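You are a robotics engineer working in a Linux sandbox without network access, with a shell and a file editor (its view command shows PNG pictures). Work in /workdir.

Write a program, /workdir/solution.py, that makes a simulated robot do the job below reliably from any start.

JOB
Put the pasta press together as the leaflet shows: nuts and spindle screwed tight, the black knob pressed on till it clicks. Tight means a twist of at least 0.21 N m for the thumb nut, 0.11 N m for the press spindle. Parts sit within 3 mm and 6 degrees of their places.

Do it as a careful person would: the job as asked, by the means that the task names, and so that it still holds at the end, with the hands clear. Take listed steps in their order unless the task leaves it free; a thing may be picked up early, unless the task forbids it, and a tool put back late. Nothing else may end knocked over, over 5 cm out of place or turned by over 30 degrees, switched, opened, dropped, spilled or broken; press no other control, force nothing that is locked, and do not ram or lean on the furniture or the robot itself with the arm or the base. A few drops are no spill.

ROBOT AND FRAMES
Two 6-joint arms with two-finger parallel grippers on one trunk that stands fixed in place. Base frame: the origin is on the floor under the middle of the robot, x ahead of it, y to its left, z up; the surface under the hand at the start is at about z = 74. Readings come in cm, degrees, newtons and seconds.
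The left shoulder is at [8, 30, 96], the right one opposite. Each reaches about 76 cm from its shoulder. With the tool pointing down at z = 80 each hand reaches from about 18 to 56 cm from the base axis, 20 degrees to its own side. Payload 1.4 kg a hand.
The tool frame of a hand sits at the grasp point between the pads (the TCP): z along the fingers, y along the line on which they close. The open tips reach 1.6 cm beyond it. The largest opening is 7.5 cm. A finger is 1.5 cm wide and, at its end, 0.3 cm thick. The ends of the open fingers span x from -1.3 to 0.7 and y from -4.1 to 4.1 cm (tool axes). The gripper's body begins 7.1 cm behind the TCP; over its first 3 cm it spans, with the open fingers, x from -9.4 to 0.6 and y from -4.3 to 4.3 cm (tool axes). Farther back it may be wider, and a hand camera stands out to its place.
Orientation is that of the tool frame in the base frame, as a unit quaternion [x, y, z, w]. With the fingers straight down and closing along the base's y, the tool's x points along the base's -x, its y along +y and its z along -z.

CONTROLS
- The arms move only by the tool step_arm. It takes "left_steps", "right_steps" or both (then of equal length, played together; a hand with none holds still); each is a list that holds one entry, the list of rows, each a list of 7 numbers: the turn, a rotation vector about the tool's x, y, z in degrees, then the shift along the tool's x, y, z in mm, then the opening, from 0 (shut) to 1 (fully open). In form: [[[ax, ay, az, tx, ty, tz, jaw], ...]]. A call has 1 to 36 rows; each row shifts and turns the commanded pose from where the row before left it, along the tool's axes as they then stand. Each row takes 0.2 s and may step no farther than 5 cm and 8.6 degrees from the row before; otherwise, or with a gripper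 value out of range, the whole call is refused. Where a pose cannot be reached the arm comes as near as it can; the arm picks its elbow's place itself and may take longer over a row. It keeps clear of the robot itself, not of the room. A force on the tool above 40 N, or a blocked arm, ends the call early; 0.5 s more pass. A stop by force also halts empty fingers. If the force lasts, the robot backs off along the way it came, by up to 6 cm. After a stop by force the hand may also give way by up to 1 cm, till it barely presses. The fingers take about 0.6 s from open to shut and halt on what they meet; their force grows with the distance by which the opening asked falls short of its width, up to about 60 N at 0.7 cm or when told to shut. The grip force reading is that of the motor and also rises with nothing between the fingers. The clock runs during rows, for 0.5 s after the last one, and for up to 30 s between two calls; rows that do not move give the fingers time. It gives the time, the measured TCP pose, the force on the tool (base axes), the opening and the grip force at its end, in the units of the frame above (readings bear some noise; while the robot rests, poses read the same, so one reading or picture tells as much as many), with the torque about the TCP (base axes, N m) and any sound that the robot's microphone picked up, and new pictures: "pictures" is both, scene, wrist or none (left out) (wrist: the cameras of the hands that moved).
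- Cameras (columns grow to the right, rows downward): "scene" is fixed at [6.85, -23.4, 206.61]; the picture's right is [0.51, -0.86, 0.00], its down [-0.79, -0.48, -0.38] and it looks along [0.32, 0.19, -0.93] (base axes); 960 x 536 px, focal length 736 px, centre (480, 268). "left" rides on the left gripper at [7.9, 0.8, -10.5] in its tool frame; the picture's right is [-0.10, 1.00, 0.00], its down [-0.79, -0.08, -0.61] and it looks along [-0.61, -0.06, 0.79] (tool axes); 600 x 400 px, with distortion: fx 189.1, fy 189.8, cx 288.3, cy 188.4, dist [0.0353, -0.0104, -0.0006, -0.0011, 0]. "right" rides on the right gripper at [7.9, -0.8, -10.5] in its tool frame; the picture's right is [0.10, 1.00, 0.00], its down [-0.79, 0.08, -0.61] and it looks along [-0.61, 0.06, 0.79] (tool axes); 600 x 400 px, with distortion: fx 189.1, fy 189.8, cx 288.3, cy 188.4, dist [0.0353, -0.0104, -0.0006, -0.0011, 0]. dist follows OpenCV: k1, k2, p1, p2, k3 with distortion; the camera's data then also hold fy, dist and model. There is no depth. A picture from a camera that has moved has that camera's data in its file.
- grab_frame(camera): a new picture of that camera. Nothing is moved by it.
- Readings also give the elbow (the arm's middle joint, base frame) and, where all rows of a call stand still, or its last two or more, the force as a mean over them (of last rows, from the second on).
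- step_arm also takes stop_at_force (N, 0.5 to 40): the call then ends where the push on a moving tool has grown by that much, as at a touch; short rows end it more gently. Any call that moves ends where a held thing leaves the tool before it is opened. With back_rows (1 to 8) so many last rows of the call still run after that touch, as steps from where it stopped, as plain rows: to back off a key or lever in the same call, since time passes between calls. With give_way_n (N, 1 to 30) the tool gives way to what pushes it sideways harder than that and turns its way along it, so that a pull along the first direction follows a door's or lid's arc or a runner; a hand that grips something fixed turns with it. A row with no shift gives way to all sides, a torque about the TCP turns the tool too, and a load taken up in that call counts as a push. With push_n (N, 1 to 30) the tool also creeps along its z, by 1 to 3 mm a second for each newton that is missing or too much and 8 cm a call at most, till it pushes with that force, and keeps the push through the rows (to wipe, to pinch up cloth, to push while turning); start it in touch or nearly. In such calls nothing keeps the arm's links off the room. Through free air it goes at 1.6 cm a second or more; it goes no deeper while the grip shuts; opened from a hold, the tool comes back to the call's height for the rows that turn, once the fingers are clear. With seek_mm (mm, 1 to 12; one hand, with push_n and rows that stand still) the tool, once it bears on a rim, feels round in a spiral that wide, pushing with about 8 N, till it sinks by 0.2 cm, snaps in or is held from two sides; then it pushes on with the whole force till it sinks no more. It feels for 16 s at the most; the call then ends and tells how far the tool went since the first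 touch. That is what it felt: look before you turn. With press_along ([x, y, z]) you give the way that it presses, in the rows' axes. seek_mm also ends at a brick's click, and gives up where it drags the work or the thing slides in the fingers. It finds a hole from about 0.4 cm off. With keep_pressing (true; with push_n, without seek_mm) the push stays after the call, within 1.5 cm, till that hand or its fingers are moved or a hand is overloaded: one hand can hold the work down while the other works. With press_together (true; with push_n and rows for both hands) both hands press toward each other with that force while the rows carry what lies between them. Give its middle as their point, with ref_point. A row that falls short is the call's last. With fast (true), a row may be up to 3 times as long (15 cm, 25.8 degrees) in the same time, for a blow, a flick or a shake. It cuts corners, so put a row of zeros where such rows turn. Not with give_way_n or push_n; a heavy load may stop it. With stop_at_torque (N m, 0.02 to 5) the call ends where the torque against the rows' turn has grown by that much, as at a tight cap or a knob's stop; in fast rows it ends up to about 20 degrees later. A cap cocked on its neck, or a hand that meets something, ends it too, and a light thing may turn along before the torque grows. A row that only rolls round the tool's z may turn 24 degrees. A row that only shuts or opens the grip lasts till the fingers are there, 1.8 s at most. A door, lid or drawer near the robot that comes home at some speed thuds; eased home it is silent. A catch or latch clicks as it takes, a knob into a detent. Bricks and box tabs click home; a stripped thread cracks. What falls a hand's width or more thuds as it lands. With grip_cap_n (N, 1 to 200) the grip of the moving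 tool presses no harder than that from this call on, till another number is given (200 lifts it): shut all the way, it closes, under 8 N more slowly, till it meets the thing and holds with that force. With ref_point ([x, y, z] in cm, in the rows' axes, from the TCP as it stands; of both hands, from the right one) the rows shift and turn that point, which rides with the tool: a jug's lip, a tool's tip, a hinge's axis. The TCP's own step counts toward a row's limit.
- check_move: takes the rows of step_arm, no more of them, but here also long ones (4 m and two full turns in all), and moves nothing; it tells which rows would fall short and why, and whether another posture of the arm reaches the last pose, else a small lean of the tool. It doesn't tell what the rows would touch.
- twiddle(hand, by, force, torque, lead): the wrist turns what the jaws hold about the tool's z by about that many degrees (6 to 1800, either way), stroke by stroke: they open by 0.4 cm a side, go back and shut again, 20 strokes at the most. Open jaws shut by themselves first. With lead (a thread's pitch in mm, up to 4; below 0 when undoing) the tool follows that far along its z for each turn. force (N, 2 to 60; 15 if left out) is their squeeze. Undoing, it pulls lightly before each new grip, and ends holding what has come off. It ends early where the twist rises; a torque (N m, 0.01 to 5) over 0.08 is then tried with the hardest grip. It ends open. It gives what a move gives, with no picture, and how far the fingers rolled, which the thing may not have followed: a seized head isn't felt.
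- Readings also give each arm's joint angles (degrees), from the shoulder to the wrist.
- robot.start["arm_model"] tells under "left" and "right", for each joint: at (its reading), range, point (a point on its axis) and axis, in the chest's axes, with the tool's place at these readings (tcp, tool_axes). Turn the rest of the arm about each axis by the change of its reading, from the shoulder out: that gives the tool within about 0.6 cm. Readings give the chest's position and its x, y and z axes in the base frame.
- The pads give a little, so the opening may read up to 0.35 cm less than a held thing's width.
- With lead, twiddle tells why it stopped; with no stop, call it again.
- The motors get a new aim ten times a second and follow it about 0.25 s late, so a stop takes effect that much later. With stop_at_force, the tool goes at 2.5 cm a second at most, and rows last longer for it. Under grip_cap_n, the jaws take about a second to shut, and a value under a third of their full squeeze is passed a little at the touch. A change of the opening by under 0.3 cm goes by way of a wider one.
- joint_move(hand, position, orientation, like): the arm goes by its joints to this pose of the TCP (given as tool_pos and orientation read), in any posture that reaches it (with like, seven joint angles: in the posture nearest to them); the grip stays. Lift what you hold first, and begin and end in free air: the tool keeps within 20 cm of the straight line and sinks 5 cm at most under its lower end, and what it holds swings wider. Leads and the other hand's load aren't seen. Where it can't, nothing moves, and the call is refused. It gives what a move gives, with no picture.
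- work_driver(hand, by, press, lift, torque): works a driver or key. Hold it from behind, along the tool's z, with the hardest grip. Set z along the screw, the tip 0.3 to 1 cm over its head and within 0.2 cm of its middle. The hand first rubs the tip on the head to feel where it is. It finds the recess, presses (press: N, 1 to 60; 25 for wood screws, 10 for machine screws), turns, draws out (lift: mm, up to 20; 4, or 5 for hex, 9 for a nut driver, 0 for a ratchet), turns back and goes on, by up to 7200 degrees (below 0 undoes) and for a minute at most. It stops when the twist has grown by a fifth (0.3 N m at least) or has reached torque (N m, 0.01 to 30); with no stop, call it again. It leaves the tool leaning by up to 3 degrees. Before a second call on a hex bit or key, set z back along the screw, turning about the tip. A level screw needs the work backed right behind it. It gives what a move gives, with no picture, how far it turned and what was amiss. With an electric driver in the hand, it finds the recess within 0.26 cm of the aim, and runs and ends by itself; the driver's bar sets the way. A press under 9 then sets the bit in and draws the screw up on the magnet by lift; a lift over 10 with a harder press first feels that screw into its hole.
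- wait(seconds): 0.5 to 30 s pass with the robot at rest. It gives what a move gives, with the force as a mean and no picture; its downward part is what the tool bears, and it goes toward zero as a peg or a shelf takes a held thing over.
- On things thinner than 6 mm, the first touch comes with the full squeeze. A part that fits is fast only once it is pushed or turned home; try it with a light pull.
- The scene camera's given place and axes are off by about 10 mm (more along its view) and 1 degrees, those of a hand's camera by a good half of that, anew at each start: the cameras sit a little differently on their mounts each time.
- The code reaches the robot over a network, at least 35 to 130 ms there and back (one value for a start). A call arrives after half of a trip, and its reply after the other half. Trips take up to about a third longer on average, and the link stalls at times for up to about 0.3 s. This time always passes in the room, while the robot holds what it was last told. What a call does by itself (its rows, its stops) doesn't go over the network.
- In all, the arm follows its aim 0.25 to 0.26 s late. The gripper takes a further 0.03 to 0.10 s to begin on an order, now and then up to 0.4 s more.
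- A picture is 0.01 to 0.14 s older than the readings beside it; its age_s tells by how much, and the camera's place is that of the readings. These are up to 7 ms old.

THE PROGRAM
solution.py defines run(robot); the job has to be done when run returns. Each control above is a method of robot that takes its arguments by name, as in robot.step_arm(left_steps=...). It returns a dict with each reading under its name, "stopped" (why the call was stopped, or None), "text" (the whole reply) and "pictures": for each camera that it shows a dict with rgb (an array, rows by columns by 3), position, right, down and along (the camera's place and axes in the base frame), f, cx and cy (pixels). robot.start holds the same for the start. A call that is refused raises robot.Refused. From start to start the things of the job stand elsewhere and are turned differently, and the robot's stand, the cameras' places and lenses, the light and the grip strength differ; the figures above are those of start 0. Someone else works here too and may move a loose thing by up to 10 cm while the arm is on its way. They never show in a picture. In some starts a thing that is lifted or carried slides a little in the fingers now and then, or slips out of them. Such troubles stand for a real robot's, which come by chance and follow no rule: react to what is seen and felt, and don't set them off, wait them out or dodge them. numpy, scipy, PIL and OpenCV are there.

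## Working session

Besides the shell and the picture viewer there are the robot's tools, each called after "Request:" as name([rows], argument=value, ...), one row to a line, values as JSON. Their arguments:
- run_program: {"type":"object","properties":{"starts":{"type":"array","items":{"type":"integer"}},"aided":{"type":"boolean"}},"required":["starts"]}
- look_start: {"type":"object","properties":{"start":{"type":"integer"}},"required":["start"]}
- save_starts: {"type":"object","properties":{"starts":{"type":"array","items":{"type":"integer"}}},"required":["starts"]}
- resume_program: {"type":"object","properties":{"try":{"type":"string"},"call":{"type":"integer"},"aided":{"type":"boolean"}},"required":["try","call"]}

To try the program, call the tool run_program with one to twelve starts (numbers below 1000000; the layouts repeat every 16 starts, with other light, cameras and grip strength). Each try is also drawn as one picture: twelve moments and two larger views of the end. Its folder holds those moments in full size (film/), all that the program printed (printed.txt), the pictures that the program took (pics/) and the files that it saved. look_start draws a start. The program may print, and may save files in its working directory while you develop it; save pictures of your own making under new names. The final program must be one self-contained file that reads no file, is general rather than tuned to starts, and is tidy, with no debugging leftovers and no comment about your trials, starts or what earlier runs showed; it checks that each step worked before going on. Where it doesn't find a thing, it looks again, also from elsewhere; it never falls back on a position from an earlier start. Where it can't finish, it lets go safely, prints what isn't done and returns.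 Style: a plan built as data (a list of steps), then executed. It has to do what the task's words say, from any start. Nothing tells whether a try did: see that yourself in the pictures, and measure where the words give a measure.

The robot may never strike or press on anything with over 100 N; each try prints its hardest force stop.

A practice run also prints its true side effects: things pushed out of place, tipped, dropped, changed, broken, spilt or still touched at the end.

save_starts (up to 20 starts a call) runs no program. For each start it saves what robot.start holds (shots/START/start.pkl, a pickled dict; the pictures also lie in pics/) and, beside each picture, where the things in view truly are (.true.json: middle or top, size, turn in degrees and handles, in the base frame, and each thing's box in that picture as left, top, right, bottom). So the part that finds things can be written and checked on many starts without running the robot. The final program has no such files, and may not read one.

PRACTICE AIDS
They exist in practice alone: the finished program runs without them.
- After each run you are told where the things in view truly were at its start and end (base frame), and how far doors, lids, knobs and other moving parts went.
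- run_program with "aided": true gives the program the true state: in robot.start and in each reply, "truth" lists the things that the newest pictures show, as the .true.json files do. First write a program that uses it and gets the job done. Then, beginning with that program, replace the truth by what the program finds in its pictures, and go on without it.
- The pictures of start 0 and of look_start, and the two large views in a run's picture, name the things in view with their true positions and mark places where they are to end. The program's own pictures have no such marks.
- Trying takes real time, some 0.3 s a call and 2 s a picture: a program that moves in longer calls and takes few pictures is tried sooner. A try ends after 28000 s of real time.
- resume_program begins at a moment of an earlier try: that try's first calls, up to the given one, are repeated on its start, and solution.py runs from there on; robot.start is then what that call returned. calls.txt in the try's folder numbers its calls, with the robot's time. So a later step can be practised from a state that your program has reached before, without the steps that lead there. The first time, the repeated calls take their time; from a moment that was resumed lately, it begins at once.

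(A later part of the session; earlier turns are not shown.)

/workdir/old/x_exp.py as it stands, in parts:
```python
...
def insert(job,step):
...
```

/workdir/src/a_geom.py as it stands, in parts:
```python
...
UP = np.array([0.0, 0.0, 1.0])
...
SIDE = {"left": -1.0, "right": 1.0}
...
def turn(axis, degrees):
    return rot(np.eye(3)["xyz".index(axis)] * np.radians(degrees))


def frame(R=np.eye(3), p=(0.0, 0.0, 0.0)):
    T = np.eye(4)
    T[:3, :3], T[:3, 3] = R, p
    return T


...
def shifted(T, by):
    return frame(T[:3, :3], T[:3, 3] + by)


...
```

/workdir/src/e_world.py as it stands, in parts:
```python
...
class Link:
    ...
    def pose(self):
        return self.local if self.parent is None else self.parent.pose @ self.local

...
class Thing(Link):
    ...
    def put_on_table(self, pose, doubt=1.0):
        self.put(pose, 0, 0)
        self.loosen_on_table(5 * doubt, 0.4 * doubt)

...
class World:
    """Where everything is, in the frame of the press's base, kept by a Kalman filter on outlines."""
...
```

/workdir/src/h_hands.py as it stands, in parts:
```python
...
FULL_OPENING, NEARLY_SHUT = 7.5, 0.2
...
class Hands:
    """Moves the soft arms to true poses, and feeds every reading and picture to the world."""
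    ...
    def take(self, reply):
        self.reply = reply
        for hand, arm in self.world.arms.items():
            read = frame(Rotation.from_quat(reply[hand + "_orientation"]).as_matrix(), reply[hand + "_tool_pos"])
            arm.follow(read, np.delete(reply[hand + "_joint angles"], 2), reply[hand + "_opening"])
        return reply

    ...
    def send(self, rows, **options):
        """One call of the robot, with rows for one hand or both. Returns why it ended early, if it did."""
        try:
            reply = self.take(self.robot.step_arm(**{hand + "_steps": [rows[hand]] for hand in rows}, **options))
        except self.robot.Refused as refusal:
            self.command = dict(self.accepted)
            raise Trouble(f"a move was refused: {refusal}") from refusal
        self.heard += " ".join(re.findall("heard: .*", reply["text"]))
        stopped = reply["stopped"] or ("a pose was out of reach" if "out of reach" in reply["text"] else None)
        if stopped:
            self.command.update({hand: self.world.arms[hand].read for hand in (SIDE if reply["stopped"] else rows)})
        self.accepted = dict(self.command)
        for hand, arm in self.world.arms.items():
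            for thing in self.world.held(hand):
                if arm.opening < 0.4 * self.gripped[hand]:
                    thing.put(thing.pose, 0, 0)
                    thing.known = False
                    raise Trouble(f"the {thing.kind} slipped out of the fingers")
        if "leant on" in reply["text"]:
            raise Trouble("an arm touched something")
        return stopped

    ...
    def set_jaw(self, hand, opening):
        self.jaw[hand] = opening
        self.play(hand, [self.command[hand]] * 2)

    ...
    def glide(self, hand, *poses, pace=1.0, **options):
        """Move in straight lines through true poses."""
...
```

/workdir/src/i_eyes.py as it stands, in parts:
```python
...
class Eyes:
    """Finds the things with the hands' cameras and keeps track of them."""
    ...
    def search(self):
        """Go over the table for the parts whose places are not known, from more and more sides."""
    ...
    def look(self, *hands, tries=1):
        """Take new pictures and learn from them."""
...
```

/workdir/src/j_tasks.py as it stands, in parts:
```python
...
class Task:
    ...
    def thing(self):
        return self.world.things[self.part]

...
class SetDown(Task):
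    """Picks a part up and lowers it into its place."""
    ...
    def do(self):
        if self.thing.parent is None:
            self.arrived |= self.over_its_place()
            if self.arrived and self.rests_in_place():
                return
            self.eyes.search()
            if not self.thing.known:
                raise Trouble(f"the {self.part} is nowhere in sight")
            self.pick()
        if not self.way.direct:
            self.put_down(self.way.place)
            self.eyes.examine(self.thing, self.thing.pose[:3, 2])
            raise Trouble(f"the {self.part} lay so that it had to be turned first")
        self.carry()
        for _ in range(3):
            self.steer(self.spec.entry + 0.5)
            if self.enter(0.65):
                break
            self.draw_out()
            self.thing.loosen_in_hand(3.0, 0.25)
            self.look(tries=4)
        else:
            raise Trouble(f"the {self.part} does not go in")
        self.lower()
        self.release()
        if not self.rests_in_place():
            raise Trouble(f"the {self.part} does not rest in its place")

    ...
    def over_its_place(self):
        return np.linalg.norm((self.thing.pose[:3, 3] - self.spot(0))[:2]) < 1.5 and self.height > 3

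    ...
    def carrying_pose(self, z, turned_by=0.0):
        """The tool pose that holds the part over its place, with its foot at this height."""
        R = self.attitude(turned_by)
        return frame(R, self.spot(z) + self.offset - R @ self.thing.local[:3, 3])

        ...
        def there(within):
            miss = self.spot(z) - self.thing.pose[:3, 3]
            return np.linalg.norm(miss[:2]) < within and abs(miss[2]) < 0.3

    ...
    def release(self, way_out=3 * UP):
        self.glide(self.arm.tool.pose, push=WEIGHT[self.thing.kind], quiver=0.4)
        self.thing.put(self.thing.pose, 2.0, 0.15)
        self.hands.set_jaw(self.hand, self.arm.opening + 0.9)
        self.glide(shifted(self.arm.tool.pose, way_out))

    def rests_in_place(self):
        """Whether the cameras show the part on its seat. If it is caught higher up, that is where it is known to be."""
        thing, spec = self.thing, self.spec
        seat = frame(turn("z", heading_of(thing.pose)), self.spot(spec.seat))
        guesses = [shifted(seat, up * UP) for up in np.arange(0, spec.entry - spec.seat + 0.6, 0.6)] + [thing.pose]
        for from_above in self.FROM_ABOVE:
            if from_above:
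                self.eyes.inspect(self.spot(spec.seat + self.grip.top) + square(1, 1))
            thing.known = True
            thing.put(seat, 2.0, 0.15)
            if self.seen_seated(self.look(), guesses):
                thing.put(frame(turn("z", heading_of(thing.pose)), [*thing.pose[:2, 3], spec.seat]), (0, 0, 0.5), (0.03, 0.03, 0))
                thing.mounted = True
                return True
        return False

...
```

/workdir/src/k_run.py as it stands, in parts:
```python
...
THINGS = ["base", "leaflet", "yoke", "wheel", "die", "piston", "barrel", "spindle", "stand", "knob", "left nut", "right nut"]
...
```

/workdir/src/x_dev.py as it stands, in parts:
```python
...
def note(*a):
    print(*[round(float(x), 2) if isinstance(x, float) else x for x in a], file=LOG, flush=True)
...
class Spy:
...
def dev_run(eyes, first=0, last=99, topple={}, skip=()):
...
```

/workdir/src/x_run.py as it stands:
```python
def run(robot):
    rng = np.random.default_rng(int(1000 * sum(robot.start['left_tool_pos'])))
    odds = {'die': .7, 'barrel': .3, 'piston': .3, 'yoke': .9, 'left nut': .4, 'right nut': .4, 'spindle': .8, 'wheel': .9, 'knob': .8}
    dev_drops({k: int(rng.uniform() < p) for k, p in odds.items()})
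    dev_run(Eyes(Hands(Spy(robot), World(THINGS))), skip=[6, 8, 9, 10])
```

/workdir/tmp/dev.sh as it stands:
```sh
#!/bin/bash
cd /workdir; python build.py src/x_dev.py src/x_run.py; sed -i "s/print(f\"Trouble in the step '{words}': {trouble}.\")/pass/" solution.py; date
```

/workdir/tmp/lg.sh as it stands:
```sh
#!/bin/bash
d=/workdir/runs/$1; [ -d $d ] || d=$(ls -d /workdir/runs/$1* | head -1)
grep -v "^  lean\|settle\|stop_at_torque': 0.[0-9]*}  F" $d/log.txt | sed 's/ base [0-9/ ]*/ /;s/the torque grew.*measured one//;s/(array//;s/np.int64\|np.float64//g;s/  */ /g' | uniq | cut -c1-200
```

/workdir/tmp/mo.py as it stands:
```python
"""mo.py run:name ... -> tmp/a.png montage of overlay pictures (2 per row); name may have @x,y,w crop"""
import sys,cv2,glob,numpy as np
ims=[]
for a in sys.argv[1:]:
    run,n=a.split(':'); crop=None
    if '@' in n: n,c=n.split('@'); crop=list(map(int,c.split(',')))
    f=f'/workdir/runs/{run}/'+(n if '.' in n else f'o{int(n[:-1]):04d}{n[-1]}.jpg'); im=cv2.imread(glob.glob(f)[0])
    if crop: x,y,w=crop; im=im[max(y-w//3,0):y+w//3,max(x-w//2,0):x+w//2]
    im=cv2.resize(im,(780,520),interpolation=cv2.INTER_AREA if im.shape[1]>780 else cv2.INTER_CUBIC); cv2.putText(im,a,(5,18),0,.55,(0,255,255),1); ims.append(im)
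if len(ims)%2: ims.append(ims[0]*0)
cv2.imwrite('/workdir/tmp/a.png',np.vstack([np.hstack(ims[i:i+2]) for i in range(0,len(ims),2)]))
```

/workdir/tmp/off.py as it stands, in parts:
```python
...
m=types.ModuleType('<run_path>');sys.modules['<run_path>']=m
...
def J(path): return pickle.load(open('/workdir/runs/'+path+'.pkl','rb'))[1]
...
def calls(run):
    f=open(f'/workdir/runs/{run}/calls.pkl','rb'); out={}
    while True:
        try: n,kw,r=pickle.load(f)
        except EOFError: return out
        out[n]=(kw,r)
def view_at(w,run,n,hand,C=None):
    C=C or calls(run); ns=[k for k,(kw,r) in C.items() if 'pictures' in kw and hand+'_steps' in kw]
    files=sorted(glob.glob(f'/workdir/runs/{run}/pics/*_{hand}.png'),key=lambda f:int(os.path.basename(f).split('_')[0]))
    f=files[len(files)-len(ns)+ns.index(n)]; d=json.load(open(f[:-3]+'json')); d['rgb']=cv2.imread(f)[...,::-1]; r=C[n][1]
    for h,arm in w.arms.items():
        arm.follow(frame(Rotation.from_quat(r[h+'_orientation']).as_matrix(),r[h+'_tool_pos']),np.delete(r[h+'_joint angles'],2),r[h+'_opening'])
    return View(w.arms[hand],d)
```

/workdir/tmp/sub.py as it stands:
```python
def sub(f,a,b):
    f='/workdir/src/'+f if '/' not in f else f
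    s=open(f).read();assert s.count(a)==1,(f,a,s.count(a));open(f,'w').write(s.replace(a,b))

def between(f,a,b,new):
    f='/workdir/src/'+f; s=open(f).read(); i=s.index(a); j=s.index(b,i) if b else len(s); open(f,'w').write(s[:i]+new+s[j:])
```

```bash
cd /workdir && cat tmp/ex3.py; cat tmp/slide.py; tmp/lg.sh 041_start4 | grep -A48 "== 13" | tail -32; tmp/lg.sh 034_start70 | grep -A20 "== 3"
```

```text
"""replay examine offline: python tmp/ex3.py run:n[,n2]:kind ..."""
exec(open('/workdir/tmp/off.py').read())
import re
msgs=[]
m.note=lambda *a: msgs.append(a)
m.dev_look=lambda *a:None
rng=np.random.default_rng(0)
def replay(run,ns,kind):
    C=calls(run); full=open(f'/workdir/runs/{run}/log.txt').read()
    saves=[s for s,k in re.findall(r'SAVED (s\d+) call (\d+)',full) if int(k)<ns[0]]
    e=J(run+'/'+saves[-1]); w=e.world
    for t in w.things.values(): t.disturbed=False; t.missed_at=[]
    name=kind if kind!='nut' else 'left nut' if saves[-1]=='s5' else 'right nut'
    t=w.things[name]; t.disturbed=True; t.known=False
    l=re.search(rf'#{ns[-1]} look (\w+) \[([^\]]*)\] \[([^\]]*)\]',full); p=np.array(l[2].split(),float)
    T=[(np.array(x['centre'])-[50,0 if run.endswith('t13') else -5,74],x['tilt'],x['yaw'],x['foot_top_z'][0]-74) for n in ns for x in C[n][1].get('truth',[]) if x['name']==TRUE[kind]]
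    c,tilt,yaw,foot=min(T,key=lambda x:np.linalg.norm(x[0]-p))
    hand=lambda n:'left' if 'left_steps' in C[n][0] else 'right'
    for k in [k for k,(kw,r) in C.items() if 'pictures' in kw and hand(ns[0])+'_steps' in kw and ns[0]-8<k<ns[0]][-2:]:
        w.fit(view_at(w,run,k,hand(ns[0]),C))
    t.put(shifted(resting(kind,yaw+90,0),np.r_[c[:2]+rng.normal(0,.15,2),1.35*(foot>1)]),0,0); t.known=True
    it=iter(ns+ns[-1:]); cur=[None]
    def inspect(*a): cur[0]=next(it); return hand(cur[0])
    def look(h):
        v=view_at(w,run,cur[0],h,C); w.fit(v); return [v]
    e.inspect=inspect; e.look=look; t0=time.time(); msgs.clear(); t.debug=''
    e.examine(t)
    print(run,ns,kind,'true',tilt,'got',t.known,round(np.degrees(np.arccos(np.clip(t.pose[2,2],-1,1)))),'miss',(apply(t.pose,MIDDLE[kind])-c).round(1),'%.0fs'%(time.time()-t0),[a[1][:4] for a in msgs if a[0]=='  merits'][-1],np.round(t.debug,3) if t.debug else '',flush=True)
for a in sys.argv[1:]:
    run,ns,kind=a.split(':')
    if ns=='all':
        full=open(f'/workdir/runs/{run}/log.txt').read()
        groups=[[int(x) for x in re.findall(rf'#(\d+) look {kind}.*\n  merits',part)] for part in full.split('  examined')]
        for g in [g for g in groups if g][:5]: replay(run,g,kind)
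    else: replay(run,list(map(int,ns.split(','))),kind)
exec(open('/workdir/tmp/off.py').read())
import re
for run in sys.argv[1:]:
    C=calls(run)
    for hand in SIDE:
        ns=[k for k,(kw,r) in C.items() if 'pictures' in kw and hand+'_steps' in kw]
        files=sorted(glob.glob(f'/workdir/runs/{run}/pics/*_{hand}.png'),key=lambda f:int(os.path.basename(f).split('_')[0]))[-len(ns):]
        prev=None; out=[]
        for n in sorted(C):
            r=C[n][1]
            if r[hand+'_grip_force']<20:
                if out: print(run,hand,*out)
                prev=None; out=[]; continue
            if n not in ns: continue
            d=json.load(open(files[ns.index(n)][:-3]+'json')); d['rgb']=cv2.imread(files[ns.index(n)])[...,::-1]; p=Picture(d)
            read=frame(Rotation.from_quat(r[hand+'_orientation']).as_matrix(),r[hand+'_tool_pos'])
            c=p.project(apply(inv(p.given)@read,PINCH+[0,0,.7])); op=r[hand+'_opening']; h=int(op*7+8); x,y=c.astype(int)
            sc=[p.score[k][y-h:y+h,x-h:x+h] for k in (RED,BRASS,WHITE)]
            if prev is None: k=int(np.argmax([s[h//2:-h//2,h//2:-h//2].mean() for s in sc])); out=[f'op{op} k{k} #{n}']
            s=np.ascontiguousarray(sc[k])
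            if prev is not None:
                M=np.eye(2,3,dtype=np.float32)
                try: cv2.findTransformECC(cv2.GaussianBlur(prev,(0,0),1.5),cv2.GaussianBlur(s,(0,0),1.5),M,cv2.MOTION_TRANSLATION); out.append('%.1f'%M[1,2])
                except cv2.error: out.append('?')
            prev=s
 #473 look wheel [-12.86 -19.03 12.39] [-25.3 42.7] -11 0/0 0/0 true [-21.1 -32.1 0. ] 0 -36.0
 #476 look wheel [-12.86 -19.03 12.39] [-25.3 42.7] -11 0/0 0/0 true [-21.1 -32.1 0. ] 0 -36.0
 #479 look wheel [-12.86 -19.03 12.39] [-25.3 42.7] -11 0/0 0/0 true [-21.1 -32.1 0. ] 0 -36.0
 find wheel True [-21.11 -32.13 -0. ] [-0. 0. 1.] (0.6, [0.37], ((193), (224)))
 #482 look wheel [-21.13 -32.15 0. ] [-0. 0.] -5 0/0 true [-21.1 -32.1 0. ] 0 -36.0
 merits [(0.96, 0), (0.95, 0), (0.95, 0), (0.95, 0), (0.95, 0), (0.95, 0), (0.95, 0), (0.95, 0), (0.76, 180), (0.75, 180), (0.75, 180), (0.75, 180)]
 examined True [-21.23 -32.17 0. ] [0. 0. 1.] ((412), (431))
 #482 look wheel [-21.23 -32.17 0. ] [0. 0.] 54 412/431 true [-21.1 -32.1 0. ] 0 -36.0
 grip 3.24 right 40 -85.66 64.35 True [-0.64 0. -0.77] [-0.64 0. -0.77]
 #486 look wheel [-21.22 -32.21 0. ] [-0. -0.] 55 336/348 true [-21.1 -32.1 0. ] 0 -36.0
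 #488 look wheel [-21.2 -32.23 0. ] [-0. -0.] 54 303/323 true [-21.1 -32.1 0. ] 0 -36.0
 #490 look wheel [-21.19 -32.24 0. ] [-0. -0.] 55 221/264 true [-21.1 -32.1 0. ] 0 -36.0
 #492 look wheel [-21.19 -32.25 0. ] [-0. -0.] 54 227/270 true [-21.1 -32.1 0. ] 0 -36.0
 pick error [ 0.15 0.04 -0.35 0.92 -0.4 -0.4 ]
 #496 look wheel [-21.23 -32.47 3.26] [-0.1 0.1] 63 231/266 true [-21.2 -32.4 3.2] 1 -26.0
 #500 look wheel [ 0.35 -0.01 23.64] [0.3 0.7] -147 84/193 25/80 true [ 0.4 0. 20.8] 16 125.0
 #503 look wheel [-0. -0.11 22.95] [-0. -0.2] -147 35/262 17/78 true [ 0.1 -0.1 20.5] 13 124.0
 #507 look wheel [ 0.02 -0.08 23. ] [-0.3 0.1] -147 86/203 18/81 true [ 0.1 0. 20.4] 13 124.0
 #509 look wheel [ 0.02 0. 22.97] [0.1 0.1] -147 81/187 24/85 true [ 0.1 0. 20.2] 15 124.0
 enter [ 0.04 0.13 22. ] [1.4, 1.5, -0.3]
 #511 look wheel [ 0.01 0.15 21.99] [-0.3 -0.4] -147 31/253 11/84 true [ 0.1 0.2 19.6] 12 124.0
 enter [ 0.01 0.15 21.99] [3.1, 0.4, -0.2]
 key 0 [ 0.17 0.2 21.78]
 key -5 [ 0.01 -0.07 21.73]
 #516 {} stopped in row 6 (right hand): the held thing left the tool; the commanded pose is now the measured one F [-1.4, 0.2, -0.8] M [0.0, 0.0, -0.02] op 0.0
TROUBLE the wheel slipped out of the fingers
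 #517 look wheel [-0.02 -0. 19.05] [-0.2 -0. ] -139 223/252 105/120 true [ 0. 0. 19.] 0 132.0
 among [0.81 0.81 0.56 0.05 0.04 0.06 0.1 0.04]
 seen True [-0.02 -0. 19.05] [-0.18 -0.09]
SAVED s14 call 517 t 1483.9
== 15 take the hands away
SAVED s16 call 520 t 1500.8
== 3 put the piston in the barrel
 grip 4.08 left 40 -25.0 0.0 True [-0.64 -0. -0.77] [-0.64 0. -0.77]
 #81 look piston [-12.97 19.97 -0. ] [-0. 0.] 0/107 true [-7.1 13. 0. ] 0 -79.0
TROUBLE the piston is not seen where it was
 #85 look piston [-12.97 19.97 -0. ] [-0. 0.] 0/0 0/0 true [-7.1 13. 0. ] 0 -79.0
 #88 look piston [-12.97 19.97 -0. ] [-0. 0.] 0/0 0/0 true [-7.1 13. 0. ] 0 -79.0
 #91 look piston [-12.97 19.97 -0. ] [-0. 0.] 0/0 0/0 true [-7.1 13. 0. ] 0 -79.0
 find piston True [-7.06 12.96 0. ] [0. 0. 1.] (0.72, [0.05, 0.03], ((50), (53)))
 grip 3.84 left 40 -30.0 0.0 True [-0.64 0. -0.77] [-0.64 0. -0.77]
 #95 look piston [-7.02 12.97 0. ] [-0. -0.] 104/105 true [-7.1 13. 0. ] 0 -79.0
 #97 look piston [-7.01 12.96 -0. ] [-0. 0.] 98/104 true [-7.1 13. 0. ] 0 -79.0
 #99 look piston [-6.99 12.95 -0. ] [-0. 0.] 96/109 true [-7.1 13. 0. ] 0 -79.0
 #101 look piston [-6.99 12.94 -0. ] [-0. -0.] 92/110 true [-7.1 13. 0. ] 0 -79.0
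 pick error [-0.1 -0. 0.05 1.82 0.27 -0.23]
 #105 look piston [-7.26 13.12 3.06] [ 0.6 -0.3] 77/81 true [-7.2 13.1 2.9] 0 -80.0
 #109 look piston [ 0.21 0.09 15.4 ] [ 0.1 -0.5] 29/33 34/54 true [ 0.2 0.1 15.2] 1 -50.0
 #111 look piston [-0.03 0. 14.45] [-0.1 -0.5] 40/45 28/57 true [-0.1 0. 14.3] 1 -50.0
 enter [ 0.21 0.12 13.96] [0.5, 0.4, -1.0]
 enter [-0.02 0.04 12.72] [2.3, -1.1, -0.6]
 #114 look piston [ 0. 0.03 12.74] [-0. -0.2] 4/23 5/23 true [ 0. 0. 12.6] 1 -49.0
 enter [ 0. 0.03 12.74] [1.4, -1.3, -0.2]
```

```bash
cd /workdir && python - <<'E'
import sys; sys.path.insert(0,'tmp')
from sub import sub
sub('h_hands.py',"if arm.opening < 0.4 * self.gripped[hand]:","if arm.opening < 0.62 * self.gripped[hand]:")
sub('j_tasks.py','''        if self.thing.parent is None:
            self.arrived |= self.over_its_place()
''','''        if self.thing.parent is None:
            self.clear_fingers()
            self.arrived |= self.over_its_place()
''')
sub('j_tasks.py','''    def rests_in_place(self):
''','''    def clear_fingers(self):
        """Fingers that stay apart after a slip have caught a thinner place of the part where it landed. They set it back there."""
        if self.hand is not None and self.hands.jaw[self.hand] == 0:
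            self.hands.set_jaw(self.hand, 0.0)
            if self.arm.opening > NEARLY_SHUT:
                note("  CAUGHT", self.arm.opening)  # dev
                self.glide(shifted(self.arm.tool.pose, -UP), pace=0.25)
                self.release()

    def rests_in_place(self):
''')
sub('j_tasks.py','''        if self.thing.parent is None:
            return
        if self.over_its_place() and self.height < self.spec.entry - 0.3:''','''        if self.thing.parent is None:
            self.clear_fingers()
        elif self.over_its_place() and self.height < self.spec.entry - 0.3:''')
open('src/x_dev.py','a').write('''def dev_catch(lifts, in_bush):
    hold, lower = Hands.hold, SetDown.lower
    def slip(hands, hand, then):
        arm = hands.world.arms[hand]; g, hands.gripped[hand] = hands.gripped[hand], 0
        hands.set_jaw(hand, arm.opening + 0.8); hands.set_jaw(hand, 0.0); then()
        note('HARNESS caught', arm.opening, hands.reply[hand + '_contact_force']); hands.gripped[hand] = g; hands.set_jaw(hand, 0.0)
    def holding(self, hand, thing):
        hold(self, hand, thing)
        if thing.kind == 'spindle' and lifts and thing.pose[2, 2] > .8:
            h = lifts.pop(0); o = self.world.arms[hand].tool.pose; note('HARNESS lift', h)
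            self.glide(hand, shifted(o, h * UP), pace=0.6); slip(self, hand, lambda: self.glide(hand, shifted(o, 4.5 * UP), pace=0.6))
    def lowering(self):
        if self.part == 'spindle' and in_bush:
            self.glide(self.carrying_pose(self.spec.stop + in_bush.pop()), pace=0.25, quiver=0.4)
            slip(self.hands, self.hand, lambda: self.glide(self.carrying_pose(self.spec.stop), pace=0.25, quiver=0.4))
        lower(self)
    Hands.hold, SetDown.lower = holding, lowering
''')
open('src/x_run.py','w').write('''def run(robot):
    rng = np.random.default_rng(int(1000 * sum(robot.start['left_tool_pos'])))
    dev_catch(list(rng.permutation([rng.uniform(1.8, 2.5), rng.uniform(2.5, 3.6), rng.uniform(3.8, 4.5)])), [rng.uniform(1.8, 3.1)])
    dev_run(Eyes(Hands(Spy(robot), World(THINGS))), skip=[1, 3, 5, 6, 7, 8, 9, 10, 12, 13, 14])
''')
E
tmp/dev.sh
```

```text
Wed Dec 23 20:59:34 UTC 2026
```

Request:
run_program(starts=[0,1,2,3], aided=true)

```text
start 0: the program ran to its end; ended at 599 s after 223 calls; force stops 0; side effects: none; picture: runs/044_start0/film.png
truly, at the start (base frame, cm): pasta die middle [46.3, 8.3, 75.0], turned -73.0 degrees; press barrel middle [49.3, 30.2, 78.2], turned -82.0 degrees; press piston middle [48.1, 21.6, 76.1], turned -118.0 degrees; press yoke middle [35.6, -16.2, 75.1], turned -106.0 degrees; hand wheel middle [62.2, -25.4, 75.1], turned -97.0 degrees; thumb nut middle [59.5, -0.5, 74.8], turned -76.0 degrees; thumb nut middle [51.2, -18.8, 74.8], turned -97.0 degrees; press spindle middle [48.5, -38.0, 80.3], turned -90.0 degrees; spindle knob middle [51.8, 15.3, 75.0], turned -99.0 degrees; leaflet middle [74.7, 5.3, 87.3], turned -95.0 degrees
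truly, at the end (base frame, cm): pasta die middle [46.3, 8.3, 75.0], turned -73.0 degrees; press barrel middle [50.1, -5.0, 83.9], turned -82.0 degrees; press piston middle [48.1, 21.6, 76.1], turned -118.0 degrees; press yoke middle [50.0, -5.0, 89.3], turned -90.0 degrees; hand wheel middle [62.2, -25.4, 75.1], turned -97.0 degrees; thumb nut middle [59.5, -0.5, 74.8], turned -76.0 degrees; thumb nut middle [51.2, -18.8, 74.8], turned -97.0 degrees; press spindle middle [50.0, -5.0, 92.1], turned -30.0 degrees; spindle knob middle [51.8, 15.3, 75.0], turned -99.0 degrees
done

start 1: the program ran to its end; ended at 564 s after 216 calls; force stops 0; side effects: none; picture: runs/044_start1/film.png
truly, at the start (base frame, cm): pasta die middle [34.7, -0.3, 75.0], turned -82.0 degrees; press barrel middle [39.7, 27.7, 78.2], turned -124.0 degrees; press piston middle [48.6, 21.4, 76.1], turned -98.0 degrees; press yoke middle [35.7, -13.5, 75.1], turned -71.0 degrees; hand wheel middle [43.4, -27.5, 75.1], turned -89.0 degrees; thumb nut middle [41.1, 8.5, 74.8], turned -125.0 degrees; thumb nut middle [51.6, -19.6, 74.8], turned -77.0 degrees; spindle knob middle [47.6, 7.3, 75.0], turned -81.0 degrees
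truly, at the end (base frame, cm): pasta die middle [34.7, -0.3, 75.0], turned -82.0 degrees; press barrel middle [50.0, -5.1, 83.9], turned -70.0 degrees; press piston middle [48.6, 21.4, 76.1], turned -98.0 degrees; press yoke middle [50.1, -5.0, 89.3], turned -90.0 degrees; hand wheel middle [43.4, -27.5, 75.1], turned -89.0 degrees; thumb nut middle [41.1, 8.5, 74.8], turned -125.0 degrees; thumb nut middle [51.6, -19.6, 74.8], turned -77.0 degrees; press spindle middle [50.1, -5.0, 92.1], turned -60.0 degrees; spindle knob middle [47.6, 7.3, 75.0], turned -81.0 degrees
done

start 2: the program ran to its end; ended at 535 s after 218 calls; force stops 0; side effects: none; picture: runs/044_start2/film.png
truly, at the start (base frame, cm): pasta die middle [33.2, 1.4, 75.0], turned -78.0 degrees; press barrel middle [39.7, 27.3, 78.2], turned -90.0 degrees; press piston middle [47.0, 21.2, 76.1], turned -108.0 degrees; press yoke middle [40.5, -18.4, 75.1], turned -72.0 degrees; hand wheel middle [63.5, -19.1, 75.1], turned -102.0 degrees; thumb nut middle [61.3, 6.2, 74.8], turned -121.0 degrees; thumb nut middle [50.5, -23.2, 74.8], turned -83.0 degrees; spindle knob middle [43.3, 10.2, 75.0], turned -113.0 degrees
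truly, at the end (base frame, cm): pasta die middle [33.2, 1.4, 75.0], turned -78.0 degrees; press barrel middle [50.1, -5.1, 83.9], turned -139.0 degrees; press piston middle [47.0, 21.2, 76.1], turned -108.0 degrees; press yoke middle [50.1, -5.0, 89.3], turned -90.0 degrees; hand wheel middle [63.5, -19.1, 75.1], turned -102.0 degrees; thumb nut middle [61.3, 6.2, 74.8], turned -121.0 degrees; thumb nut middle [50.5, -23.2, 74.8], turned -83.0 degrees; press spindle middle [50.1, -5.0, 92.1], turned -92.0 degrees; spindle knob middle [43.3, 10.2, 75.0], turned -113.0 degrees
done

start 3: the program ran to its end; ended at 641 s after 255 calls; force stops 0; side effects: none; picture: runs/044_start3/film.png
truly, at the start (base frame, cm): pasta die middle [44.1, 11.9, 75.0], turned -81.0 degrees; press barrel middle [62.6, 23.3, 78.2], turned -127.0 degrees; press piston middle [35.8, 13.3, 76.1], turned -86.0 degrees; press yoke middle [41.7, -23.8, 75.1], turned -119.0 degrees; hand wheel middle [53.6, -27.6, 75.1], turned -81.0 degrees; thumb nut middle [58.2, 10.8, 74.8], turned -76.0 degrees; thumb nut middle [50.3, -18.9, 74.8], turned -97.0 degrees; press spindle middle [48.5, -38.0, 80.3], turned -90.0 degrees; spindle knob middle [45.4, 19.6, 75.0], turned -88.0 degrees; leaflet middle [75.6, -14.9, 87.3], turned -100.0 degrees
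truly, at the end (base frame, cm): pasta die middle [44.1, 11.9, 75.0], turned -81.0 degrees; press barrel middle [50.1, -5.0, 83.9], turned -122.0 degrees; press piston middle [35.8, 13.3, 76.1], turned -86.0 degrees; press yoke middle [50.1, -4.9, 89.3], turned -90.0 degrees; hand wheel middle [53.6, -27.6, 75.1], turned -81.0 degrees; thumb nut middle [58.2, 10.8, 74.8], turned -76.0 degrees; thumb nut middle [50.3, -18.9, 74.8], turned -97.0 degrees; press spindle middle [50.1, -4.9, 92.1], turned -31.0 degrees; spindle knob middle [45.4, 19.6, 75.0], turned -88.0 degrees
done
```

```bash
cd /workdir; for s in 0 1 2 3; do echo "--- $s"; tmp/lg.sh 044_start$s | sed -n '/== 11/,$p' | grep -v " look \|pick error\|merits\|enter"; done
```

```text
--- 0
== 11 set the spindle in the yoke
 grip 1.99 right 30 -15.0 29.86 True [-0.5 -0. -0.87] [-0.5 0. -0.87]
HARNESS lift 2.13
HARNESS caught 1.39 [0.4, -0.2, -3.3]
TROUBLE the spindle slipped out of the fingers
 CAUGHT 1.39
 find spindle True [ -1.01 -33.09 0.8 ] [0. 0. 1.] (0.55, [], ((34), (48)))
 examined True [ -0.6 -33.38 0.82] [-0.07 0.05 1. ] ((42), (65))
 grip 2.24 right 30 19.89 29.8 True [-0.54 -0.07 -0.84] [-0.5 0. -0.87]
HARNESS lift 2.94
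HARNESS caught 0.0 [0.2, 0.6, -0.2]
TROUBLE the spindle slipped out of the fingers
 find spindle True [ -1.74 -33.48 0.8 ] [0. 0. 1.] (0.58, [], ((32), (54)))
 examined True [ -1.3 -33.02 0.83] [-0.07 -0.07 1. ] ((49), (63))
 grip 2.34 right 30 -50.01 29.8 True [-0.49 0.1 -0.86] [-0.5 0. -0.87]
HARNESS lift 4.29
HARNESS caught 0.65 [1.2, -0.3, 0.5]
TROUBLE the spindle slipped out of the fingers
 CAUGHT 0.65
 #161 {} stopped in row 5 (right hand): the held thing left the tool; the commanded pose is now the measured one F [-0.3, 0.2, 0.3] M [0.01, 0.0, 0.02] op 0.0
 find spindle True [ -1.44 -33.09 0.8 ] [0. 0. 1.] (0.59, [], ((33), (44)))
 examined True [ -0.94 -33.08 0.83] [-0.09 0. 1. ] ((42), (58))
 grip 2.33 right 30 -9.97 29.79 True [-0.57 0.01 -0.82] [-0.5 0. -0.87]
HARNESS caught 1.31 [-1.8, -1.1, 4.5]
TROUBLE the spindle slipped out of the fingers
 CAUGHT 1.31
 among [0.78 0.67 0.59 0.37 0.49 0.46 0.53 0.51 0.36]
 seen True [ 0.06 0.07 12.61] [-0.64 -0.38]
SAVED s12 call 220 t 584.3
== 15 take the hands away
SAVED s16 call 223 t 598.6
--- 1
== 11 set the spindle in the yoke
 grip 2.02 right 30 -10.0 29.99 True [-0.5 -0. -0.87] [-0.5 0. -0.87]
HARNESS lift 3.97
HARNESS caught 0.71 [2.0, 0.0, -0.3]
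TROUBLE the spindle slipped out of the fingers
 CAUGHT 0.71
 find spindle True [ -1.58 -32.95 0.8 ] [0. 0. 1.] (0.63, [0.53, 0.49], ((43), (51)))
 examined True [ -1.46 -32.99 0.82] [-0.02 0. 1. ] ((62), (68))
 grip 2.21 right 30 15.0 30.01 True [-0.51 -0.01 -0.86] [-0.5 0. -0.87]
HARNESS lift 2.1
HARNESS caught 1.27 [0.4, 0.1, -3.8]
TROUBLE the spindle slipped out of the fingers
 CAUGHT 1.27
 find spindle True [ -1.67 -33.01 0.8 ] [0. 0. 1.] (0.6, [], ((39), (49)))
 examined True [ -1.47 -33.09 0.81] [-0.02 0. 1. ] ((62), (65))
 grip 2.22 right 30 -44.99 29.99 True [-0.52 0.01 -0.86] [-0.5 0. -0.87]
HARNESS lift 2.96
HARNESS caught 1.28 [0.2, 0.1, -3.9]
TROUBLE the spindle slipped out of the fingers
 CAUGHT 1.28
 find spindle True [ -1.64 -33. 0.8 ] [0. 0. 1.] (0.62, [0.41, 0.41], ((46), (50)))
 examined True [ -1.49 -33.09 0.8 ] [-0.02 0.01 1. ] ((59), (67))
 grip 2.39 right 30 -15.0 29.99 True [-0.52 -0. -0.85] [-0.5 0. -0.87]
HARNESS caught 1.46 [-1.5, -1.5, 7.5]
TROUBLE the spindle slipped out of the fingers
 CAUGHT 1.46
 among [0.89 0.79 0.6 0.49 0.45 0.49 0.52 0.43 0.53]
 seen True [ 0.04 0.05 12.59] [-0.07 -0.21]
SAVED s12 call 213 t 546.0
== 15 take the hands away
SAVED s16 call 216 t 563.9
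--- 2
== 11 set the spindle in the yoke
 grip 2.04 right 30 -10.0 30.0 True [-0.5 -0. -0.87] [-0.5 0. -0.87]
HARNESS lift 1.87
HARNESS caught 1.44 [0.6, 0.5, -3.9]
TROUBLE the spindle slipped out of the fingers
 CAUGHT 1.44
 find spindle True [ -1.6 -33.08 0.8 ] [0. 0. 1.] (0.61, [], ((34), (44)))
 examined True [ -1.12 -33.09 0.81] [-0.07 -0. 1. ] ((33), (51))
 grip 2.27 right 30 9.98 29.86 True [-0.56 -0.01 -0.83] [-0.5 0. -0.87]
HARNESS lift 3.3
HARNESS caught 0.7 [0.6, 1.3, -1.6]
TROUBLE the spindle slipped out of the fingers
 CAUGHT 0.7
 find spindle True [ -1.66 -33.14 0.8 ] [0. 0. 1.] (0.62, [], ((33), (46)))
 examined True [ -0.86 -33.05 0.82] [-0.12 -0.01 0.99] ((34), (47))
 grip 2.39 right 30 -39.78 29.74 True [-0.57 0.09 -0.82] [-0.5 0. -0.87]
HARNESS lift 4.01
HARNESS caught 0.7 [-0.7, -0.1, -0.5]
TROUBLE the spindle slipped out of the fingers
 CAUGHT 0.7
 find spindle True [ -1.61 -33.1 0.8 ] [0. 0. 1.] (0.61, [], ((34), (42)))
 examined True [ -0.88 -32.98 0.82] [-0.11 -0.01 0.99] ((32), (51))
 grip 2.42 right 30 39.83 29.68 True [-0.58 -0.06 -0.81] [-0.5 0. -0.87]
HARNESS caught 1.29 [-3.5, -2.3, 6.7]
TROUBLE the spindle slipped out of the fingers
 CAUGHT 1.29
 among [0.8 0.76 0.46 0.28 0.47 0.48 0.44 0.42 0.53]
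 seen True [-0.01 0. 12.61] [0.14 0.18]
SAVED s12 call 215 t 518.3
== 15 take the hands away
SAVED s16 call 218 t 534.7
--- 3
== 11 set the spindle in the yoke
 grip 2.09 right 35 -10.0 29.8 True [-0.57 -0. -0.82] [-0.57 0. -0.82]
HARNESS lift 2.27
HARNESS caught 1.44 [-0.1, 0.3, -3.9]
TROUBLE the spindle slipped out of the fingers
 CAUGHT 1.44
 find spindle True [ -1.42 -32.96 0.8 ] [0. 0. 1.] (0.65, [], ((38), (51)))
 examined True [ -0.78 -33.08 0.82] [-0.1 0.01 0.99] ((47), (61))
 grip 2.35 right 35 19.88 29.69 True [-0.65 -0.05 -0.76] [-0.57 0. -0.82]
HARNESS lift 4.33
HARNESS caught 0.72 [-1.1, 0.5, -0.1]
TROUBLE the spindle slipped out of the fingers
 CAUGHT 0.72
 find spindle True [ -1.6 -33.02 0.8 ] [0. 0. 1.] (0.62, [], ((49), (55)))
 examined True [ -1.05 -33.24 0.81] [-0.09 0.03 1. ] ((42), (62))
 grip 2.36 right 35 -44.91 29.6 True [-0.64 0.04 -0.77] [-0.57 0. -0.82]
HARNESS lift 3.47
HARNESS caught 0.7 [-0.2, -1.1, -1.4]
TROUBLE the spindle slipped out of the fingers
 CAUGHT 0.7
 find spindle True [ -1.54 -32.95 0.8 ] [0. 0. 1.] (0.65, [], ((43), (48)))
 examined True [ -0.94 -32.97 0.8 ] [-0.1 0. 0.99] ((44), (62))
 grip 2.49 right 35 -9.96 29.56 True [-0.65 0.02 -0.76] [-0.57 0. -0.82]
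HARNESS caught 1.26 [-4.5, -3.1, 6.0]
TROUBLE the spindle slipped out of the fingers
 CAUGHT 1.26
 among [0.89 0.77 0.6 0.53 0.48 0.45 0.42 0.51 0.51]
 seen True [ 0.04 0.17 12.61] [-0.19 -0.85]
SAVED s12 call 252 t 629.2
== 15 take the hands away
SAVED s16 call 255 t 641.3
```

```bash
cd /workdir && export OMP_NUM_THREADS=1; tmp/lg.sh 044_start2 | grep -A9 "examined" | grep "look\|pick" | head -24; cat > tmp/wide.py <<'E'
"""replay a carry with the tracker: wide.py run sK part first last"""
exec(open('/workdir/tmp/off.py').read())
import re
run,sk,part,first,last=sys.argv[1:6]; first,last=int(first),int(last)
C=calls(run); e=J(run+'/'+sk); w=e.world; th=w.things[part]; e.part=part
full=open(f'/workdir/runs/{run}/log.txt').read()
l=re.search(rf'#{first} look (\w+) \[([^\]]*)\] \[([^\]]*)\] (-?\d+)?',full)
th.put_on_table(frame(turn('z',float(l[4] or 0)),np.array(l[2].split(),float))); th.known=True
class R: n=0
e.hands.robot=R; m.overlay=lambda *a:None
for n in range(first,last+1):
    kw,r=C[n]; R.n=n; e.hands.take(r)
    for h in SIDE:
        if th.parent is None and r[h+'_grip_force']>20 and r[h+'_opening']>1: e.hands.hold(h,th)
    if 'pictures' in kw:
        hs=[k[:-6] for k in kw if k.endswith('_steps')]
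        e.hands.snap=lambda *hs:[view_at(w,run,n,h,C) for h in hs]
        t0=time.time(); e.look(*hs)
E
python tmp/wide.py 041_start4 s12 wheel 486 511 2>&1 | cut -c1-170; ls runs/041_start4/*.pkl; python tmp/mo.py 041_start4:496r 041_start4:500r 041_start4:500l 041_start4:509r
```

```text
 #107 look spindle [ -1.12 -33.09 0.81] [-4.2 -0.1] 33/51 true [ -1.6 -33. 0.8] 0 -88.0
 #111 look spindle [ -1.14 -32.99 0.82] [-4. -0.8] 83/91 true [ -1.6 -33. 0.8] 0 -88.0
 #113 look spindle [ -1.12 -32.98 0.81] [-4.2 -0.9] 90/95 true [ -1.6 -33. 0.8] 0 -88.0
 #115 look spindle [ -1.14 -32.99 0.81] [-4.1 -0.8] 104/114 true [ -1.6 -33. 0.8] 0 -88.0
 pick error [ 0.24 0. -0.19 -0.29 -0.01 -0.36]
 #139 look spindle [ -0.86 -33.05 0.82] [-7. -0.7] 34/47 true [ -1.6 -33. 0.8] 0 -74.0
 #143 look spindle [ -1.11 -33.3 0.75] [-4.7 1.3] 75/91 true [ -1.6 -33. 0.8] 0 -74.0
 #145 look spindle [ -1.16 -33.32 0.77] [-4.1 1.8] 89/98 true [ -1.6 -33. 0.8] 0 -74.0
 #147 look spindle [ -1.18 -33.33 0.77] [-3.8 1.9] 106/119 true [ -1.6 -33. 0.8] 0 -74.0
 #149 look spindle [ -1.21 -33.33 0.77] [-3.6 1.9] 97/109 true [ -1.6 -33. 0.8] 0 -74.0
 pick error [-0.16 -0.04 -0.26 -1.12 0.9 -1. ]
 #174 look spindle [ -0.88 -32.98 0.82] [-6.4 -0.8] 32/51 true [ -1.6 -33. 0.8] 0 -64.0
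 #178 look spindle [ -1.28 -32.83 0.79] [-2.8 -2. ] 75/85 true [ -1.6 -33. 0.8] 0 -64.0
 #180 look spindle [ -1.28 -32.83 0.79] [-2.8 -2.1] 83/95 true [ -1.6 -33. 0.8] 0 -64.0
 #182 look spindle [ -1.3 -32.83 0.8 ] [-2.7 -2.1] 92/114 true [ -1.6 -33. 0.8] 0 -64.0
 #184 look spindle [ -1.32 -32.83 0.8 ] [-2.5 -2. ] 95/110 true [ -1.6 -33. 0.8] 0 -64.0
 pick error [-0.22 0.19 -0.07 -0.3 -0.61 -0.17]
 #188 look spindle [ -1.64 -33.01 5.1 ] [-0.1 -0.6] 116/126 true [ -1.6 -32.9 5. ] 0 -64.0
 #192 look spindle [ 0.02 0.14 17.74] [0.5 0.5] 111/124 44/59 true [ 0.1 0.2 17.6] 1 -74.0
  #486 look wheel [-21.2  -32.27  -0.  ] [0. 0.] 55 335/348 base 0/0 true [-21.1 -32.1   0. ] 0 -36.0
  #488 look wheel [-21.17 -32.28  -0.  ] [0. 0.] 55 302/321 base 0/0 true [-21.1 -32.1   0. ] 0 -36.0
  #490 look wheel [-21.17 -32.29   0.  ] [0. 0.] 55 217/263 base 0/0 true [-21.1 -32.1   0. ] 0 -36.0
  #492 look wheel [-21.17 -32.29   0.  ] [0. 0.] 54 229/269 base 0/0 true [-21.1 -32.1   0. ] 0 -36.0
  #496 look wheel [-21.22 -32.5    3.26] [-0.1  0.1] 63 229/265 base 0/0 true [-21.2 -32.4   3.2] 1 -26.0
  #500 look wheel [ 0.34 -0.04 23.7 ] [0.3 0.7] -147 83/202 24/80 base 36/38 153/180 true [ 0.4  0.  20.8] 16 125.0
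  #503 look wheel [-0.01 -0.13 23.  ] [-0.  -0.1] -147 35/263 14/77 base 46/47 157/184 true [ 0.1 -0.1 20.5] 13 124.0
  #507 look wheel [ 0.01 -0.11 23.04] [-0.3  0.1] -147 30/263 17/80 base 44/45 156/182 true [ 0.1  0.  20.4] 13 124.0
  #509 look wheel [ 0.01 -0.01 23.01] [0.1 0.1] -147 81/181 25/85 base 44/45 152/178 true [ 0.1  0.  20.2] 15 124.0
  SLID 0.12 0.67
  #511 look wheel [-0.08  0.01 20.93] [ 5.2 10.5] -147 96/144 136/147 base 43/46 146/172 true [ 0.1  0.2 19.6] 12 124.0
runs/041_start4/calls.pkl
runs/041_start4/s1.pkl
runs/041_start4/s12.pkl
runs/041_start4/s13.pkl
runs/041_start4/s14.pkl
runs/041_start4/s16.pkl
runs/041_start4/s2.pkl
runs/041_start4/s3.pkl
runs/041_start4/s4.pkl
runs/041_start4/s5.pkl
```

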